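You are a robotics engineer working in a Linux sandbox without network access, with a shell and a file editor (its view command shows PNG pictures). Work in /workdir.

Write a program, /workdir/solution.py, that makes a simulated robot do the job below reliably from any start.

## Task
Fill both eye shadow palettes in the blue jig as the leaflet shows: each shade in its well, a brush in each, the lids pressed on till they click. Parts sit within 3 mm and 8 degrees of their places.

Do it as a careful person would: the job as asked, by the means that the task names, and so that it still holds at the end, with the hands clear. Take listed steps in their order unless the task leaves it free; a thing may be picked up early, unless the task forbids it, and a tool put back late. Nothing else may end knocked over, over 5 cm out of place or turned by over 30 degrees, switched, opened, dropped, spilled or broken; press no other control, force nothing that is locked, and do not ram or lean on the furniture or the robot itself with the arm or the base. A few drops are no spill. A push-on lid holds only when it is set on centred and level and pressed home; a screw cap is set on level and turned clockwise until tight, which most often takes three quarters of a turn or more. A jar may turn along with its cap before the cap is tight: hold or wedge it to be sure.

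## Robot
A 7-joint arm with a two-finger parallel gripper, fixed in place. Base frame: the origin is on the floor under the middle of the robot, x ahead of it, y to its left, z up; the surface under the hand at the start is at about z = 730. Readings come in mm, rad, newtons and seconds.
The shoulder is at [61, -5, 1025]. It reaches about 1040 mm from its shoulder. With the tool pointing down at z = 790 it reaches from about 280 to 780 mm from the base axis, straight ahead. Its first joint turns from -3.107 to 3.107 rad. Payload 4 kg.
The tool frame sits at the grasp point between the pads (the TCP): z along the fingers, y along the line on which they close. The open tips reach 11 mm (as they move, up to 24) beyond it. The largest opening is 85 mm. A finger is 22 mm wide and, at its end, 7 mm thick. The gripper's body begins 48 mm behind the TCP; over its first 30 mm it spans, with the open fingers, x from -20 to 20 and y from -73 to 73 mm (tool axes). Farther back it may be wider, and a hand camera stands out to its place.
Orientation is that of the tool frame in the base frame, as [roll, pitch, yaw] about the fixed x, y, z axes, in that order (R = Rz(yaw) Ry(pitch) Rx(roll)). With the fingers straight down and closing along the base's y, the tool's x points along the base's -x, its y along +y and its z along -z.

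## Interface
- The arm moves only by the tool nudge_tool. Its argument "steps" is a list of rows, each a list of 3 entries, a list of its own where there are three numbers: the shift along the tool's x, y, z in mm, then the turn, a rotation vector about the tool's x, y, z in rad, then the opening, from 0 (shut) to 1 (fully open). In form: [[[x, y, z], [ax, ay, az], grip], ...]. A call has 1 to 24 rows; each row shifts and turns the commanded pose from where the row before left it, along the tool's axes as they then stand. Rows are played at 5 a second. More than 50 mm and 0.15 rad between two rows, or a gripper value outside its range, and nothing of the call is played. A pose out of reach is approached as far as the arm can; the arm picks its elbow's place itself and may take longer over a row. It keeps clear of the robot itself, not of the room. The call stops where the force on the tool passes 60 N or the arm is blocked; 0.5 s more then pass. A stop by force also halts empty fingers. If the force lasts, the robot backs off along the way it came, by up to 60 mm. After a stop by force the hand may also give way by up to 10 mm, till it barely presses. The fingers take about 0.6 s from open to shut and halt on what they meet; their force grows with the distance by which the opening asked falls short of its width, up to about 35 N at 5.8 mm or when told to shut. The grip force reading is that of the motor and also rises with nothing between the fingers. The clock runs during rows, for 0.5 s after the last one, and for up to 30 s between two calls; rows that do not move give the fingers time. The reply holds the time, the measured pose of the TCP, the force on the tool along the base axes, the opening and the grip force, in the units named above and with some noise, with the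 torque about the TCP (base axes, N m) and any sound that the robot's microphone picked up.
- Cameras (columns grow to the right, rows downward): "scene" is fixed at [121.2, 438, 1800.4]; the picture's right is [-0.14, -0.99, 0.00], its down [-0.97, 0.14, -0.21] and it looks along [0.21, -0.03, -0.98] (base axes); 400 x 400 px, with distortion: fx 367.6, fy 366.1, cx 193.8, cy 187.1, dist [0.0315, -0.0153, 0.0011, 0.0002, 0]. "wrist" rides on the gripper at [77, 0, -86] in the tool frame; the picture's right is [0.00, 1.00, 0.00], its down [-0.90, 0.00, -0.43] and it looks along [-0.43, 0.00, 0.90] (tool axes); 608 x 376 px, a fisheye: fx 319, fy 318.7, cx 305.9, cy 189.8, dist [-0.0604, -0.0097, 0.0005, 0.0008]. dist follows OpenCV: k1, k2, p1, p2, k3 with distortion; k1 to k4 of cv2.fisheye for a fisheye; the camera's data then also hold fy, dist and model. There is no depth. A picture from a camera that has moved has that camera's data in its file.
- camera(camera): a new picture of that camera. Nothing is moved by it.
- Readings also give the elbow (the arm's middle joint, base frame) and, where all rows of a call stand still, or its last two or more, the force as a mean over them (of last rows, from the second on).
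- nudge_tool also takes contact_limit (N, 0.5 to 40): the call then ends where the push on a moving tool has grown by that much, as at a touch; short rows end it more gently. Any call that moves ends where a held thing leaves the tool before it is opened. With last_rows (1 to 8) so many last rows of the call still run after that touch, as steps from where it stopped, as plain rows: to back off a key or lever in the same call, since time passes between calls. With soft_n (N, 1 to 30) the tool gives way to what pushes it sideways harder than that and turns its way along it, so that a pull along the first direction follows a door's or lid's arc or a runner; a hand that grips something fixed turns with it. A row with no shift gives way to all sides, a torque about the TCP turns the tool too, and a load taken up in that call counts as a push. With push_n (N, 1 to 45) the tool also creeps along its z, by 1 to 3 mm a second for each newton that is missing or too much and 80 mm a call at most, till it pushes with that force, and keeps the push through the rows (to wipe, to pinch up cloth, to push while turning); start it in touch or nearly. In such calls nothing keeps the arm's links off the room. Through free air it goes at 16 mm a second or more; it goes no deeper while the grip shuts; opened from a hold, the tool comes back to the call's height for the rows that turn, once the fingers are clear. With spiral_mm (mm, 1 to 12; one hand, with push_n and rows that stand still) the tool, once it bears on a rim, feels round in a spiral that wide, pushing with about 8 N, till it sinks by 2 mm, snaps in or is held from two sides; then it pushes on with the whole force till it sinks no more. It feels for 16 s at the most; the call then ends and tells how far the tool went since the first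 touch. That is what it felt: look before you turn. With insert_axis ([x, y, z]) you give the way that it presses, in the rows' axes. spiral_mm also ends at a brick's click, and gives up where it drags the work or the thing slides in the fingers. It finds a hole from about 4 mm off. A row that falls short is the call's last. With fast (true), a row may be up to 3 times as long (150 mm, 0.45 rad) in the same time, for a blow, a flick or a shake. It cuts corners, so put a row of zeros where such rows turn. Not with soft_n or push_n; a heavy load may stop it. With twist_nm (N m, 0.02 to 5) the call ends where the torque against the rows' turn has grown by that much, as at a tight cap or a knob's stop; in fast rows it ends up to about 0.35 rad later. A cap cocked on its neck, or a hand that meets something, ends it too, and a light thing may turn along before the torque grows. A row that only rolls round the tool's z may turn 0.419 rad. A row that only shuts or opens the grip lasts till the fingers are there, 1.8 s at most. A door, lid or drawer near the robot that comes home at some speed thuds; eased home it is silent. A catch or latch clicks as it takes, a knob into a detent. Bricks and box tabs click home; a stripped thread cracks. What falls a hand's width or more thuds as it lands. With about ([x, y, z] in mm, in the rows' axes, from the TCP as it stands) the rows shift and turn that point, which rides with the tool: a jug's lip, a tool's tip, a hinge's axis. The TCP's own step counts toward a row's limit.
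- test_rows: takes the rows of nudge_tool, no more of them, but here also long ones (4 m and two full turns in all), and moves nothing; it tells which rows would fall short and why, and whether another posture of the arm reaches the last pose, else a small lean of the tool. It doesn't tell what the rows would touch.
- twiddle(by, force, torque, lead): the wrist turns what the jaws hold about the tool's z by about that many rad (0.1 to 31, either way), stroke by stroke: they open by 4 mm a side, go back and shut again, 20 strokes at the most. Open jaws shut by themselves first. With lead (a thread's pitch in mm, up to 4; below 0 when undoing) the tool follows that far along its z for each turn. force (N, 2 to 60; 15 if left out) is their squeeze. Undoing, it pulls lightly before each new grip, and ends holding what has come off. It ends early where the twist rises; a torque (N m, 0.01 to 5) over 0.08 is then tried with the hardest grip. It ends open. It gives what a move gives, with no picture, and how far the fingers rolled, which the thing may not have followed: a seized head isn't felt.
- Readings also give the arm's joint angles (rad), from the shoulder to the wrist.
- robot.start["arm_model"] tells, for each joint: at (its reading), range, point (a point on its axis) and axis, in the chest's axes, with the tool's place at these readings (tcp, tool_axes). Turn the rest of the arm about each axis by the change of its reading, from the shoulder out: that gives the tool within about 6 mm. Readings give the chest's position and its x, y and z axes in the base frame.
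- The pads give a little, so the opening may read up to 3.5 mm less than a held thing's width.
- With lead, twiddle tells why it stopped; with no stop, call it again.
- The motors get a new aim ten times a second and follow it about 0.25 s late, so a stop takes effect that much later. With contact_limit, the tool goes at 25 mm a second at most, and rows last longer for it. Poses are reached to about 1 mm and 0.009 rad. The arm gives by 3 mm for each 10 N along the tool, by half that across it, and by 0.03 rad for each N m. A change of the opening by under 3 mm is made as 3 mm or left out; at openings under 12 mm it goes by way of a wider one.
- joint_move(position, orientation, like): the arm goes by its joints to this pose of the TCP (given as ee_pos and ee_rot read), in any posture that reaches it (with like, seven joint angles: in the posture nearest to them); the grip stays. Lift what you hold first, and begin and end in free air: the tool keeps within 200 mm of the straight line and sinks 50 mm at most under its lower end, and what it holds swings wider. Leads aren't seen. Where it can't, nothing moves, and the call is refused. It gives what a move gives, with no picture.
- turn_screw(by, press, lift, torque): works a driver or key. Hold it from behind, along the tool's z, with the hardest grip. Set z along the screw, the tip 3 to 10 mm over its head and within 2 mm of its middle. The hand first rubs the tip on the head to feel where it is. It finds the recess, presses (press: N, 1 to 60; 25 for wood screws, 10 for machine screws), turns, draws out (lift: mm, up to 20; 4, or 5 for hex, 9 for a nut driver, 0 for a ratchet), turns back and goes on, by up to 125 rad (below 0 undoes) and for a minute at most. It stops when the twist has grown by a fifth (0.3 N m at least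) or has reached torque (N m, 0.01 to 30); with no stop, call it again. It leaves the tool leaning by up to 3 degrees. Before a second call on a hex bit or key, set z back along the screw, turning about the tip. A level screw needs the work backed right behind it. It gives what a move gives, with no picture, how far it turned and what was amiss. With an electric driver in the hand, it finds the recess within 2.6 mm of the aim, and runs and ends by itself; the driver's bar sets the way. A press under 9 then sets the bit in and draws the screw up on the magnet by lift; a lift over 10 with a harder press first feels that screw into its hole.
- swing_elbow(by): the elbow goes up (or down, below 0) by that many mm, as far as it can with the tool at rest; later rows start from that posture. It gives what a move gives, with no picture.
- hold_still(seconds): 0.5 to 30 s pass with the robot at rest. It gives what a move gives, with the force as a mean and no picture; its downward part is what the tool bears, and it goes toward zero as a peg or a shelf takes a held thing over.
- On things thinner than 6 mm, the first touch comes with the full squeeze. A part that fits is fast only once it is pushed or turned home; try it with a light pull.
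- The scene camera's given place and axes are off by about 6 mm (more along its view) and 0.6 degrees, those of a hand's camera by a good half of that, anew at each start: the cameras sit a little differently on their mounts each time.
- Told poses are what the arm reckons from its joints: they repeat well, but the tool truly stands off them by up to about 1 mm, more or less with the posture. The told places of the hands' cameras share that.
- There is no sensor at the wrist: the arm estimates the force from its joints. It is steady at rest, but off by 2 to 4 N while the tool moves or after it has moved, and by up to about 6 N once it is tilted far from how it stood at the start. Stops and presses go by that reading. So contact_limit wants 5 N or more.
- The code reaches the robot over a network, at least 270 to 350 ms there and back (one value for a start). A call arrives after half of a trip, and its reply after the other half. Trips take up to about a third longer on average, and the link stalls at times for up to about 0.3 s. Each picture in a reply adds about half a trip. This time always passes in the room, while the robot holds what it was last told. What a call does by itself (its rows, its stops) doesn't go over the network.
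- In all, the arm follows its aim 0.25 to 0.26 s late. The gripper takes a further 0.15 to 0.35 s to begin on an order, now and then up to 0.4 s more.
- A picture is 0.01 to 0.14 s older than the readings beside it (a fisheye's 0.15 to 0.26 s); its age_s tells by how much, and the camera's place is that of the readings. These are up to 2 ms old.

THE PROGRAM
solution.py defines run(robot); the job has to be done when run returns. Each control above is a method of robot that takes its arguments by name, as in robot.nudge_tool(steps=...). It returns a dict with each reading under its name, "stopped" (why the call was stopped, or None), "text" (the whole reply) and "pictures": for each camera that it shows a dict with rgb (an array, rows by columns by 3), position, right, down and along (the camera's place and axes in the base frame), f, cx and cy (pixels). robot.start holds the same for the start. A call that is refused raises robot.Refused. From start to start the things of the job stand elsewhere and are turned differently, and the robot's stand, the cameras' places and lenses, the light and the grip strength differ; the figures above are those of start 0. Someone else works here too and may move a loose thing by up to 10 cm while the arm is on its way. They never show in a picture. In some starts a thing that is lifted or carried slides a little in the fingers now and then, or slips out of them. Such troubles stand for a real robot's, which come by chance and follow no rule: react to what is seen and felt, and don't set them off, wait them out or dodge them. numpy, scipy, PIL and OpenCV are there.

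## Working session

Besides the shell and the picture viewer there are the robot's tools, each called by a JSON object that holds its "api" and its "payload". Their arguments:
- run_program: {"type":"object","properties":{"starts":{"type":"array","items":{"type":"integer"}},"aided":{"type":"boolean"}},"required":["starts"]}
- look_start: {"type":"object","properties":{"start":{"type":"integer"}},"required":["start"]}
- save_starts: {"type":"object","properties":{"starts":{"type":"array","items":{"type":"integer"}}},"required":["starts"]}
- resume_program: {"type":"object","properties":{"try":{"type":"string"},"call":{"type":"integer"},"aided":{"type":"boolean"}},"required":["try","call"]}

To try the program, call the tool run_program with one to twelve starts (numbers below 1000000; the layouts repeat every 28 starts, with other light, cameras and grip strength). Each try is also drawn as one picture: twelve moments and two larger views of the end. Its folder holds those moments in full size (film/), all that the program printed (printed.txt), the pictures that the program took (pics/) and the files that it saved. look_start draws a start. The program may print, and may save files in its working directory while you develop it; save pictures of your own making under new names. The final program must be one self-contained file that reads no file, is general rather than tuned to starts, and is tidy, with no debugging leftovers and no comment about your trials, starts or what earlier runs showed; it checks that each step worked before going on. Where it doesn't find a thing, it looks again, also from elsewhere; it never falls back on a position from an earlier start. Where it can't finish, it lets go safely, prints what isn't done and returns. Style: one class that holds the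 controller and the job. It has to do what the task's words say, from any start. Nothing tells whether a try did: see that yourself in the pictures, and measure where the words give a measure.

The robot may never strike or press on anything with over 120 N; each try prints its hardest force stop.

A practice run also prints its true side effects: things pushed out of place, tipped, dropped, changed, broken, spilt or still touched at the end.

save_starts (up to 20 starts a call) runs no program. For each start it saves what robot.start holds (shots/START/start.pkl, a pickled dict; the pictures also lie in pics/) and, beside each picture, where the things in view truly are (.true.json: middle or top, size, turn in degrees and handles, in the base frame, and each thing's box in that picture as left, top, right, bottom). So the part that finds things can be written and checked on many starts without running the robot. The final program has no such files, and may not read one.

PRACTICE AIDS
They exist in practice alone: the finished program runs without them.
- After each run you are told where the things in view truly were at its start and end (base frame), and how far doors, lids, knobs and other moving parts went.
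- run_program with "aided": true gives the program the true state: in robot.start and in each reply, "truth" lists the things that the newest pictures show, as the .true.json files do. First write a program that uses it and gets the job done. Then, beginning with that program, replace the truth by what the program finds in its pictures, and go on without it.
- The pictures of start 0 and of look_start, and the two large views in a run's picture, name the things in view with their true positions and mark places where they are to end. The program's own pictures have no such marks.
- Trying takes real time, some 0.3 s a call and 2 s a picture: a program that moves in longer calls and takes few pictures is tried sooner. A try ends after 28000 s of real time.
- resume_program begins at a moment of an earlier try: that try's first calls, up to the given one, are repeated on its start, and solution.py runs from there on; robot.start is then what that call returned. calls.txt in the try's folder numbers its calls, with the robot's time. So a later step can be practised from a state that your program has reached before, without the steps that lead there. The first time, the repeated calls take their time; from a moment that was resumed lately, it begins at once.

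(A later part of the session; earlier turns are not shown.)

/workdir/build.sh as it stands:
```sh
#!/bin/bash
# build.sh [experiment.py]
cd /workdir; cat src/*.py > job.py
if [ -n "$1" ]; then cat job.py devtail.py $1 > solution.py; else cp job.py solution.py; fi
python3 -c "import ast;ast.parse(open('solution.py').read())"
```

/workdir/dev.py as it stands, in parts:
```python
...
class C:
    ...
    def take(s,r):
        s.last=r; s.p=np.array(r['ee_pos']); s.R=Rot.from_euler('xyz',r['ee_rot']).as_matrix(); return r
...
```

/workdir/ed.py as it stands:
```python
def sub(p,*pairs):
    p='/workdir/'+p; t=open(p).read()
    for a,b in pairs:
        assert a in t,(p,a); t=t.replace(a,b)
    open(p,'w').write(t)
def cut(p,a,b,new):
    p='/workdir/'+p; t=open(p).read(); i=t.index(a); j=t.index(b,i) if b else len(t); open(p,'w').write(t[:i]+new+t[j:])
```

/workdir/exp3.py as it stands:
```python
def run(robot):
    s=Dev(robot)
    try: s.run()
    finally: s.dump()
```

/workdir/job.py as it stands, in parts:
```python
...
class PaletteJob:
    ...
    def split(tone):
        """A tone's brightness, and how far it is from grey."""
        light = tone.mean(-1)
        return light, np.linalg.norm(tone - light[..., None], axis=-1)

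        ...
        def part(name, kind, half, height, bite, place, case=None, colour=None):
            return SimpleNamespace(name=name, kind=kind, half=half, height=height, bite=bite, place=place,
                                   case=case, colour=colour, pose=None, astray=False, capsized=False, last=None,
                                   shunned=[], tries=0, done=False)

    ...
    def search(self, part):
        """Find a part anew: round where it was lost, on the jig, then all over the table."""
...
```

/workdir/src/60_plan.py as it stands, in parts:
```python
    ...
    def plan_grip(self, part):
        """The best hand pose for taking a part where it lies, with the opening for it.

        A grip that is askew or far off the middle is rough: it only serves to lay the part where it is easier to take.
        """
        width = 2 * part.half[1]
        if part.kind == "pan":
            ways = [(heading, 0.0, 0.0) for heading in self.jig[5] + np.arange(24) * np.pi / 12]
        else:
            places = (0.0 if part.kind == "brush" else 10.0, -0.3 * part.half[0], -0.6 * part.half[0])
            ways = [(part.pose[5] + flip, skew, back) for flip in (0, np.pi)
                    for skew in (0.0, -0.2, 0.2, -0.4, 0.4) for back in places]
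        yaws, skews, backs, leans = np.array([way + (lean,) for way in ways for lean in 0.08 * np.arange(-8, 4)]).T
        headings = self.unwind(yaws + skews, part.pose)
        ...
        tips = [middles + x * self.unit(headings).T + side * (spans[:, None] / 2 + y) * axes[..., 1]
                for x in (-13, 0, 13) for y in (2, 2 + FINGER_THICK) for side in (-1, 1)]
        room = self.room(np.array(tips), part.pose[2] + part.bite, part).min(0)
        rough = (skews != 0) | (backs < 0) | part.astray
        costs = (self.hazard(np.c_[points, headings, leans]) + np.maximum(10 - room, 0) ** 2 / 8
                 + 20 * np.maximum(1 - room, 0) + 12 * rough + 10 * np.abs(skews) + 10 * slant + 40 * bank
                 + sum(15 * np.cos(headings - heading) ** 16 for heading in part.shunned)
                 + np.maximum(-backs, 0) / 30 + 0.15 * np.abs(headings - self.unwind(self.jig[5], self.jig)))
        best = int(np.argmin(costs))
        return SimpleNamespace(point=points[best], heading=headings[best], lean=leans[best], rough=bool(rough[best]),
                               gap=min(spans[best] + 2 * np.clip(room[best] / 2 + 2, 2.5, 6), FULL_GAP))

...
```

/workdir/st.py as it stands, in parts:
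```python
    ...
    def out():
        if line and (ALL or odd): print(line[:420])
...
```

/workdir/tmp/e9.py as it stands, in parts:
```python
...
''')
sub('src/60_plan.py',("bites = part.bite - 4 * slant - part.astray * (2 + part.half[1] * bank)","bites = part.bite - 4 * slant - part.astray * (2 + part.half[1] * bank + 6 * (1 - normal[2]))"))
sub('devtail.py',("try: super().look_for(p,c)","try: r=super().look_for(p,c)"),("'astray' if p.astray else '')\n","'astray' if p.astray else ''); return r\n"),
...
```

View /workdir/tmp/a.png

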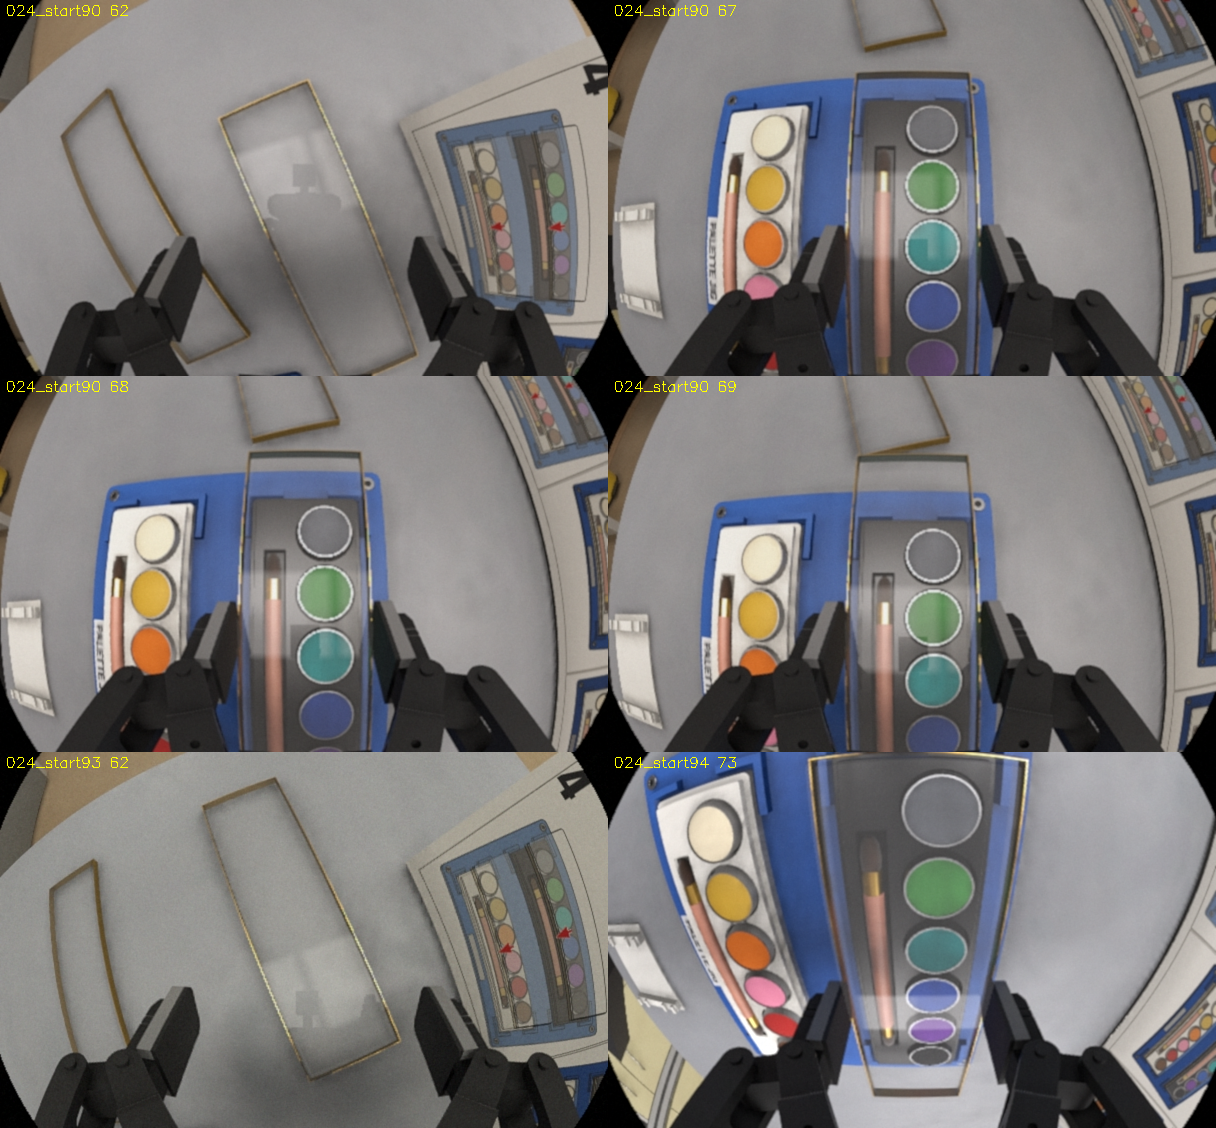

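```bash
cd /workdir && python3 - <<'E'
import glob,re,numpy as np,collections
rows=collections.defaultdict(list)
for f in sorted(glob.glob('runs/01[56]_start*/trace.txt')+glob.glob('runs/02[234]_start*/trace.txt')):
    lean=0;tag='';kind=''
    for l in open(f):
        if l.startswith('  mv'):
            m=re.search(r' l (-?[\d.]+)',l); lean=float(m.group(1))
        elif l.startswith('LOOK'): tag=l.split()[2]
        elif l.startswith('  fit') and tag.startswith('measure_grip'):
            kind=l.split(']')[1].split()[0]
            mv=[float(x) for x in re.search(r'moved \[(.*?)\]',l).group(1).split(',')]
            if kind!='pan': rows[kind,round(lean/0.08)*0.08].append(round(float(np.hypot(*mv[:2])),1))
for k in sorted(rows): 
    v=sorted(rows[k]); print(k[0],round(k[1],2),len(v),'median',np.median(v),'top',v[-6:])
E
```

```text
brush 0.0 58 median 0.25 top [0.6, 0.6, 0.6, 0.7, 0.9, 1.0]
case 0.0 56 median 0.4 top [0.7, 0.7, 0.8, 0.8, 0.8, 0.9]
lid -0.64 4 median 10.45 top [0.3, 10.0, 10.9, 16.3]
lid -0.48 2 median 0.35 top [0.2, 0.5]
lid -0.4 1 median 0.2 top [0.2]
lid -0.32 2 median 0.35 top [0.2, 0.5]
lid -0.16 6 median 0.25 top [0.1, 0.1, 0.2, 0.3, 0.4, 0.9]
lid -0.08 2 median 0.5 top [0.2, 0.8]
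lid 0.0 40 median 0.3 top [0.6, 0.6, 0.6, 0.7, 0.7, 0.8]
lid 0.08 3 median 0.9 top [0.7, 0.9, 0.9]
lid 0.16 1 median 0.2 top [0.2]
lid 0.24 4 median 0.8 top [0.1, 0.7, 0.9, 3.2]
```

```bash
cd /workdir && python3 - <<'E'
from ed import *
sub('src/60_plan.py',
("""        A grip that is askew or far off the middle is rough: it only serves to lay the part where it is easier to take.
""","""        A grip that is askew or far off the middle is rough: it only serves to lay the part where it is easier to take.
        So is a leaning grip on a lid, in which the camera doesn't see both of its ends.
"""),
("""        best = int(np.argmin(costs))
        return SimpleNamespace(point""","""        best = int(np.argmin(costs))
        rough |= (part.kind == "lid") & (slant > 0.2)
        return SimpleNamespace(point"""))
E
./build.sh exp3.py
```

```text
(no output)
```

{"api": "run_program", "payload": {"starts": [118,122,114,131], "aided": true}}

```text
start 118: the program ran to its end; ended at 770 s after 443 calls; force stops 0; side effects: none; picture: runs/025_start118/film.png
truly, at the start (base frame, mm): white palette case middle [46.0, 593.0, 735.0], turned -45.0 degrees; cream eye shadow middle [401.0, 268.0, 734.0], turned 24.0 degrees; gold eye shadow middle [531.0, 231.0, 734.0], turned -137.0 degrees; orange eye shadow middle [589.0, 161.0, 734.0], turned 129.0 degrees; pink eye shadow middle [183.0, 506.0, 734.0], turned 123.0 degrees; red eye shadow middle [436.0, 227.0, 734.0], turned 18.0 degrees; brown eye shadow middle [633.0, 243.0, 734.0], turned -139.0 degrees; double-ended brush middle [243.0, 359.0, 743.0], turned -40.0 degrees; black palette case middle [103.0, 638.0, 735.0], turned -45.0 degrees; grey eye shadow middle [479.0, 309.0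, 734.0], turned 101.0 degrees; green eye shadow middle [709.0, 402.0, 734.0], turned 26.0 degrees; teal eye shadow middle [535.0, 424.0, 734.0], turned 170.0 degrees; blue eye shadow middle [620.0, 354.0, 734.0], turned 90.0 degrees; purple eye shadow middle [511.0, 176.0, 734.0], turned 98.0 degrees; black eye shadow middle [444.0, 624.0, 734.0], turned -57.0 degrees; double-ended brush middle [268.0, 390.0, 743.0], turned -40.0 degrees
truly, at the end (base frame, mm): white palette case middle [343.0, 478.0, 741.0], turned -45.0 degrees; cream eye shadow middle [297.0, 538.0, 746.0], turned 24.0 degrees; gold eye shadow middle [318.0, 516.0, 746.0], turned -137.0 degrees; orange eye shadow middle [339.0, 495.0, 746.0], turned 128.0 degrees; pink eye shadow middle [360.0, 474.0, 746.0], turned 123.0 degrees; red eye shadow middle [381.0, 452.0, 746.0], turned 18.0 degrees; brown eye shadow middle [402.0, 431.0, 746.0], turned -140.0 degrees; double-ended brush middle [396.0, 530.0, 746.0], turned -45.0 degrees; black palette case middle [406.0, 541.0, 741.0], turned -45.0 degrees; grey eye shadow middle [360.0, 601.0, 746.0], turned 101.0 degrees; green eye shadow middle [381.0, 580.0, 746.0], turned -19.0 degrees; teal eye shadow middle [403.0, 559.0, 746.0], turned 170.0 degrees; blue eye shadow middle [423.0, 537.0, 746.0], turned 90.0 degrees; purple eye shadow middle [445.0, 516.0, 746.0], turned 88.0 degrees; black eye shadow middle [466.0, 495.0, 746.0], turned -132.0 degrees; double-ended brush middle [332.0, 467.0, 746.0], turned -45.0 degrees
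The black case: a move was stopped (stopped in row 1: the held thing left the tool; the commanded pose is now the measured one).
The lid of the black case: it is not in the fingers.
Both palettes are filled and shut.

start 122: the program ran to its end; ended at 683 s after 407 calls; force stops 0; side effects: none; picture: runs/025_start122/film.png
truly, at the start (base frame, mm): white palette case middle [104.0, 499.0, 735.0], turned 137.0 degrees; cream eye shadow middle [656.0, 281.0, 734.0], turned -43.0 degrees; gold eye shadow middle [589.0, 382.0, 734.0], turned -45.0 degrees; orange eye shadow middle [525.0, 511.0, 734.0], turned 158.0 degrees; pink eye shadow middle [540.0, 258.0, 734.0], turned 130.0 degrees; red eye shadow middle [462.0, 296.0, 734.0], turned -104.0 degrees; brown eye shadow middle [464.0, 167.0, 734.0], turned 141.0 degrees; double-ended brush middle [216.0, 321.0, 743.0], turned -47.0 degrees; black palette case middle [129.0, 600.0, 735.0], turned -40.0 degrees; grey eye shadow middle [330.0, 234.0, 734.0], turned -103.0 degrees; green eye shadow middle [597.0, 141.0, 734.0], turned -177.0 degrees; teal eye shadow middle [462.0, 85.0, 734.0], turned -171.0 degrees; blue eye shadow middle [398.0, 303.0, 734.0], turned -35.0 degrees; purple eye shadow middle [375.0, 666.0, 734.0], turned -89.0 degrees; black eye shadow middle [511.0, 400.0, 734.0], turned -32.0 degrees; double-ended brush middle [245.0, 348.0, 743.0], turned -47.0 degrees
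truly, at the end (base frame, mm): white palette case middle [308.0, 443.0, 741.0], turned -45.0 degrees; cream eye shadow middle [261.0, 503.0, 746.0], turned -43.0 degrees; gold eye shadow middle [282.0, 481.0, 746.0], turned -44.0 degrees; orange eye shadow middle [304.0, 460.0, 746.0], turned 98.0 degrees; pink eye shadow middle [325.0, 439.0, 746.0], turned 129.0 degrees; red eye shadow middle [346.0, 418.0, 746.0], turned -104.0 degrees; brown eye shadow middle [367.0, 396.0, 746.0], turned 141.0 degrees; double-ended brush middle [360.0, 495.0, 746.0], turned -45.0 degrees; black palette case middle [371.0, 506.0, 741.0], turned -45.0 degrees; grey eye shadow middle [325.0, 566.0, 746.0], turned -103.0 degrees; green eye shadow middle [347.0, 545.0, 746.0], turned -177.0 degrees; teal eye shadow middle [367.0, 523.0, 746.0], turned -171.0 degrees; blue eye shadow middle [388.0, 502.0, 746.0], turned -35.0 degrees; purple eye shadow middle [409.0, 481.0, 746.0], turned -163.0 degrees; black eye shadow middle [431.0, 460.0, 746.0], turned -32.0 degrees; double-ended brush middle [297.0, 432.0, 746.0], turned -45.0 degrees
Both palettes are filled and shut.

start 114: the program ran to its end; ended at 681 s after 404 calls; force stops 0; side effects: none; picture: runs/025_start114/film.png
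truly, at the start (base frame, mm): white palette case middle [37.0, 546.0, 735.0], turned -38.0 degrees; cream eye shadow middle [256.0, 319.0, 734.0], turned -79.0 degrees; gold eye shadow middle [434.0, 407.0, 734.0], turned 13.0 degrees; orange eye shadow middle [373.0, 325.0, 734.0], turned -132.0 degrees; pink eye shadow middle [165.0, 359.0, 734.0], turned -48.0 degrees; red eye shadow middle [452.0, 600.0, 734.0], turned 142.0 degrees; brown eye shadow middle [588.0, 326.0, 734.0], turned -21.0 degrees; double-ended brush middle [185.0, 401.0, 743.0], turned -45.0 degrees; black palette case middle [55.0, 670.0, 735.0], turned -49.0 degrees; grey eye shadow middle [367.0, 244.0, 734.0], turned -86.0 degrees; green eye shadow middle [414.0, 292.0, 734.0], turned 42.0 degrees; teal eye shadow middle [576.0, 429.0, 734.0], turned -37.0 degrees; blue eye shadow middle [592.0, 192.0, 734.0], turned -148.0 degrees; purple eye shadow middle [450.0, 154.0, 734.0], turned 16.0 degrees; black eye shadow middle [520.0, 395.0, 734.0], turned -98.0 degrees; double-ended brush middle [213.0, 429.0, 743.0], turned -45.0 degrees
truly, at the end (base frame, mm): white palette case middle [273.0, 478.0, 741.0], turned -45.0 degrees; cream eye shadow middle [227.0, 537.0, 746.0], turned -79.0 degrees; gold eye shadow middle [248.0, 516.0, 746.0], turned 13.0 degrees; orange eye shadow middle [269.0, 495.0, 746.0], turned -132.0 degrees; pink eye shadow middle [290.0, 473.0, 746.0], turned -49.0 degrees; red eye shadow middle [311.0, 452.0, 746.0], turned 67.0 degrees; brown eye shadow middle [333.0, 431.0, 746.0], turned -21.0 degrees; double-ended brush middle [325.0, 531.0, 746.0], turned -45.0 degrees; black palette case middle [336.0, 542.0, 741.0], turned -45.0 degrees; grey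 eye shadow middle [289.0, 601.0, 746.0], turned -86.0 degrees; green eye shadow middle [310.0, 580.0, 746.0], turned 42.0 degrees; teal eye shadow middle [332.0, 559.0, 746.0], turned -37.0 degrees; blue eye shadow middle [353.0, 538.0, 746.0], turned -148.0 degrees; purple eye shadow middle [375.0, 517.0, 746.0], turned 17.0 degrees; black eye shadow middle [396.0, 496.0, 746.0], turned -98.0 degrees; double-ended brush middle [262.0, 466.0, 746.0], turned -45.0 degrees
Both palettes are filled and shut.

start 131: the program ran to its end; ended at 631 s after 395 calls; force stops 0; side effects: none; picture: runs/025_start131/film.png
truly, at the start (base frame, mm): white palette case middle [41.0, 477.0, 735.0], turned -49.0 degrees; cream eye shadow middle [512.0, 73.0, 734.0], turned -103.0 degrees; gold eye shadow middle [523.0, 434.0, 734.0], turned -102.0 degrees; orange eye shadow middle [442.0, 347.0, 734.0], turned 10.0 degrees; pink eye shadow middle [479.0, 19.0, 734.0], turned -67.0 degrees; red eye shadow middle [393.0, 562.0, 734.0], turned 80.0 degrees; brown eye shadow middle [424.0, 278.0, 734.0], turned 3.0 degrees; double-ended brush middle [177.0, 302.0, 743.0], turned -52.0 degrees; black palette case middle [69.0, 569.0, 735.0], turned -45.0 degrees; grey eye shadow middle [509.0, 304.0, 734.0], turned -121.0 degrees; green eye shadow middle [381.0, 119.0, 734.0], turned 168.0 degrees; teal eye shadow middle [640.0, 174.0, 734.0], turned -5.0 degrees; blue eye shadow middle [629.0, 327.0, 734.0], turned 55.0 degrees; purple eye shadow middle [304.0, 180.0, 734.0], turned 177.0 degrees; black eye shadow middle [260.0, 241.0, 734.0], turned 25.0 degrees; double-ended brush middle [208.0, 326.0, 743.0], turned -52.0 degrees
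truly, at the end (base frame, mm): white palette case middle [272.0, 407.0, 741.0], turned -45.0 degrees; cream eye shadow middle [226.0, 467.0, 746.0], turned -103.0 degrees; gold eye shadow middle [248.0, 445.0, 746.0], turned -162.0 degrees; orange eye shadow middle [268.0, 424.0, 746.0], turned 9.0 degrees; pink eye shadow middle [289.0, 404.0, 746.0], turned -67.0 degrees; red eye shadow middle [310.0, 382.0, 746.0], turned 20.0 degrees; brown eye shadow middle [332.0, 361.0, 746.0], turned 3.0 degrees; double-ended brush middle [325.0, 461.0, 746.0], turned -45.0 degrees; black palette case middle [336.0, 471.0, 741.0], turned -45.0 degrees; grey eye shadow middle [290.0, 531.0, 746.0], turned -122.0 degrees; green eye shadow middle [311.0, 509.0, 746.0], turned 168.0 degrees; teal eye shadow middle [332.0, 488.0, 746.0], turned -5.0 degrees; blue eye shadow middle [353.0, 467.0, 746.0], turned 54.0 degrees; purple eye shadow middle [374.0, 446.0, 746.0], turned 177.0 degrees; black eye shadow middle [395.0, 425.0, 746.0], turned 25.0 degrees; double-ended brush middle [261.0, 396.0, 746.0], turned -45.0 degrees
Both palettes are filled and shut.
```

```bash
cd /workdir && ./st.py $(cd runs; ls -d 025_*) | cut -c1-200; grep -n "FAIL it is not in" -B6 runs/025_start118/trace.txt | cut -c1-175 | sed 's/ q \[.*\]//'; python3 - <<'E'
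import glob,re
for f in sorted(glob.glob('/workdir/runs/01[56]_start*/trace.txt')+glob.glob('/workdir/runs/02[2345]_start*/trace.txt')):
    L=open(f).read().split('\n'); kind=''; out=[]
    for i,l in enumerate(L):
        if l.startswith('BRING'): kind=l.split()[1]
        if l.startswith('  fit') and ' lid ' in l: yaw=float(re.findall(r'\[(.*?)\]',l)[2].split(',')[2])
        if l.startswith('  grip') and 'True' in l and kind=='lid' and L[i-1].startswith('  fit'):
            a=l.split(']')[1].split(); sk=(float(a[0])-yaw+90)%180-90
            for m in L[i+1:i+8]:
                o=re.search(r'err \[(.*?)\].* o ([\d.]+) ([\d.]+)',m)
                if o and float(o.group(2))<62: out.append(f"sk{sk:.0f} l{a[1]} dz{o.group(1).split(',')[2]} o{o.group(2)}"); break
    if out: print(f.split('/')[3][4:],out)
E
```

```text
== 025_start114
lid blackC   l-0.40R T8.2
== 025_start118
blackC       T-0.0 !FAIL a move was stopped (stopped in row 1: the held thing left t
blackC       !look_for 13 [104,639,731,0,0,-44] m17(0.6,0.1,-0.7 t0,0 s0.90) T3.2 b18(-0.2,-0.1,0.0 t0,0 s0.77)
lid blackC   l-0.40R !FAIL it is not in the fingers
lid blackC   !look_for 67 [321,737,731,0,0,131] l-0.64R T8.3
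lid whiteC   m77(0.3,0.1,-4.1 t0,1 s1.00) T5.0 b78(-0.9,0.7,0.0 t0,0 s0.92) T6.4 !click True
== 025_start122
lid blackC   l0.24R T7.8
== 025_start131
426-  fit [66] lid [217.18, 688.97, 730.76] [0.0, 0.0, -30.22] moved [-4.56, -1.27, 0.0] share 1.0
427-  fit [66] lid [329.73, 737.95, 730.76] [0.0, 0.0, -38.8] moved [0.45, -0.23, 0.0] share 0.97
428-  grip [322.43, 743.29, 754.17] -61.71 -0.4 82.1 True
429-  mv 608.7 [322.43, 743.29, 768.17] h -61.71 l -0.4 err [0.87, 0.11, -1.77] [-0.56, 0.11] F [-0.2, 1.8, -0.7] o 84.8 0.0  
430-  mv 610.9 [322.43, 743.29, 754.17] h -61.71 l -0.4 err [0.17, -0.09, -1.17] [-0.01, 0.23] F [1.8, 1.9, -1.5] o 84.8 0.2  
431-  mv 613.1 [322.43, 743.29, 754.17] h -61.71 l -0.4 err [2.87, 2.71, 11.43] [0.19, -0.46] F [3.8, 2.1, 7.5] o 42.8 6.4 the a
432:FAIL it is not in the fingersTraceback (most recent call last):
  File "<stdin>", line 8, in <module>
NameError: name 'yaw' is not defined
```

```bash
cd /workdir && python3 - <<'E'
import glob,re
for f in sorted(glob.glob('/workdir/runs/01[56]_start*/trace.txt')+glob.glob('/workdir/runs/02[2345]_start*/trace.txt')):
    L=open(f).read().split('\n'); kind=''; out=[]; yaw=0
    for i,l in enumerate(L):
        if l.startswith('BRING'): kind=l.split()[1]
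        if l.startswith('  fit') and ' lid ' in l:
            g=re.findall(r'\[(.*?)\]',l); yaw=float(g[2].split(',')[2]); p=[float(x) for x in g[1].split(',')]
        if l.startswith('  grip') and 'True' in l and kind=='lid' and L[i-1].startswith('  fit') and ' lid ' in L[i-1]:
            a=l.split(']')[1].split(); sk=(float(a[0])-yaw+90)%180-90
            q=[float(x) for x in re.findall(r'\[(.*?)\]',l)[0].split(',')]
            for m in L[i+1:i+8]:
                o=re.search(r'err \[(.*?)\].* o ([\d.]+) ([\d.]+)',m)
                if o and float(o.group(2))<64: out.append(f"sk{sk:.0f} l{a[1]} off{((q[0]-p[0])**2+(q[1]-p[1])**2)**.5:.0f} dz{o.group(1).split(',')[2]} o{o.group(2)}"); break
    if out: print(f.split('/')[3][4:],out)
E
```

```text
start5 ['sk-11 l-0.56 off6 dz 1.49 o57.5']
start6 ['sk-23 l-0.48 off8 dz 4.8 o59.5']
start9 ['sk-23 l-0.64 off63 dz 5.15 o58.5']
start44 ['sk0 l-0.64 off35 dz 0.05 o56.1']
start71 ['sk-11 l-0.64 off4 dz 0.53 o58.8']
start73 ['sk-23 l-0.64 off5 dz 5.19 o58.4']
start100 ['sk0 l-0.64 off35 dz -0.07 o56.1']
start90 ['sk-23 l-0.4 off9 dz 11.63 o43.6']
start93 ['sk-23 l-0.64 off63 dz -0.15 o44.5', 'sk-23 l-0.56 off62 dz 4.4 o59.3']
start114 ['sk0 l-0.4 off9 dz 0.09 o56.1']
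start118 ['sk-23 l-0.4 off9 dz 11.43 o42.8', 'sk0 l-0.64 off4 dz -0.07 o56.0']
start122 ['sk0 l0.24 off9 dz -0.11 o55.9']
```

```bash
cd /workdir && ./build.sh && wc -l solution.py && awk 'length>120' solution.py | wc -l && grep -n -i "truth\|open(\|pickle\|debug\|import " solution.py; grep -n "print(" solution.py; grep -n "^class\|^def" solution.py; grep -n "#" solution.py | grep -v "\-----" | cut -c1-140; cp solution.py tmp/final_v1.py
```

```text
1301 solution.py
0
7:from types import SimpleNamespace
9:import cv2
10:import numpy as np
11:from scipy import ndimage
12:from scipy.spatial.transform import Rotation
1281:                print(f"Setting up: {trouble}.")
1292:                print(f"The {part.name}: {trouble}.")
1297:        print(f"Not done: {', '.join(left)}." if left else "Both palettes are filled and shut.")
79:class PaletteJob:
1300:def run(robot):
17:# The robot; for keeping clear, its hand is a set of balls (x, y, z, radius) in the tool's frame.
27:# The jig; its x runs to the right and its y away from the label.
35:# A case; the wells lie toward its +y and the brush slot toward its -y.
41:# The other parts.
46:# How the parts are handled: heights of their undersides, and how far each sinks into its place.
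51:# The offsets at which a part is offered to its place, till it goes in.
54:# The hand's lean before and after it gives a pan a quarter turn.
57:# What the leaflet shows: each case's nest and its shades from left to right.
63:# Red, green and blue as multiples of the table's.
72:# Weights of red, green and blue that bring a kind of edge out.
608:            # On something of its own colour a pan shows only by its rim.
688:        # A bare underside has no hue; from some side it is brighter than grey powder, from some darker than cream.
738:        # The grey pan is easily taken for a shadow, so it is sought among what all else leaves over.
1055:        # The brush goes half as far as the fingers, and has to stay within 6 mm of their middle.
1087:        # The pads square the part up and centre it between them.
1169:                # The fingers have no room beside the pans, so they let the brush go just above them.
```

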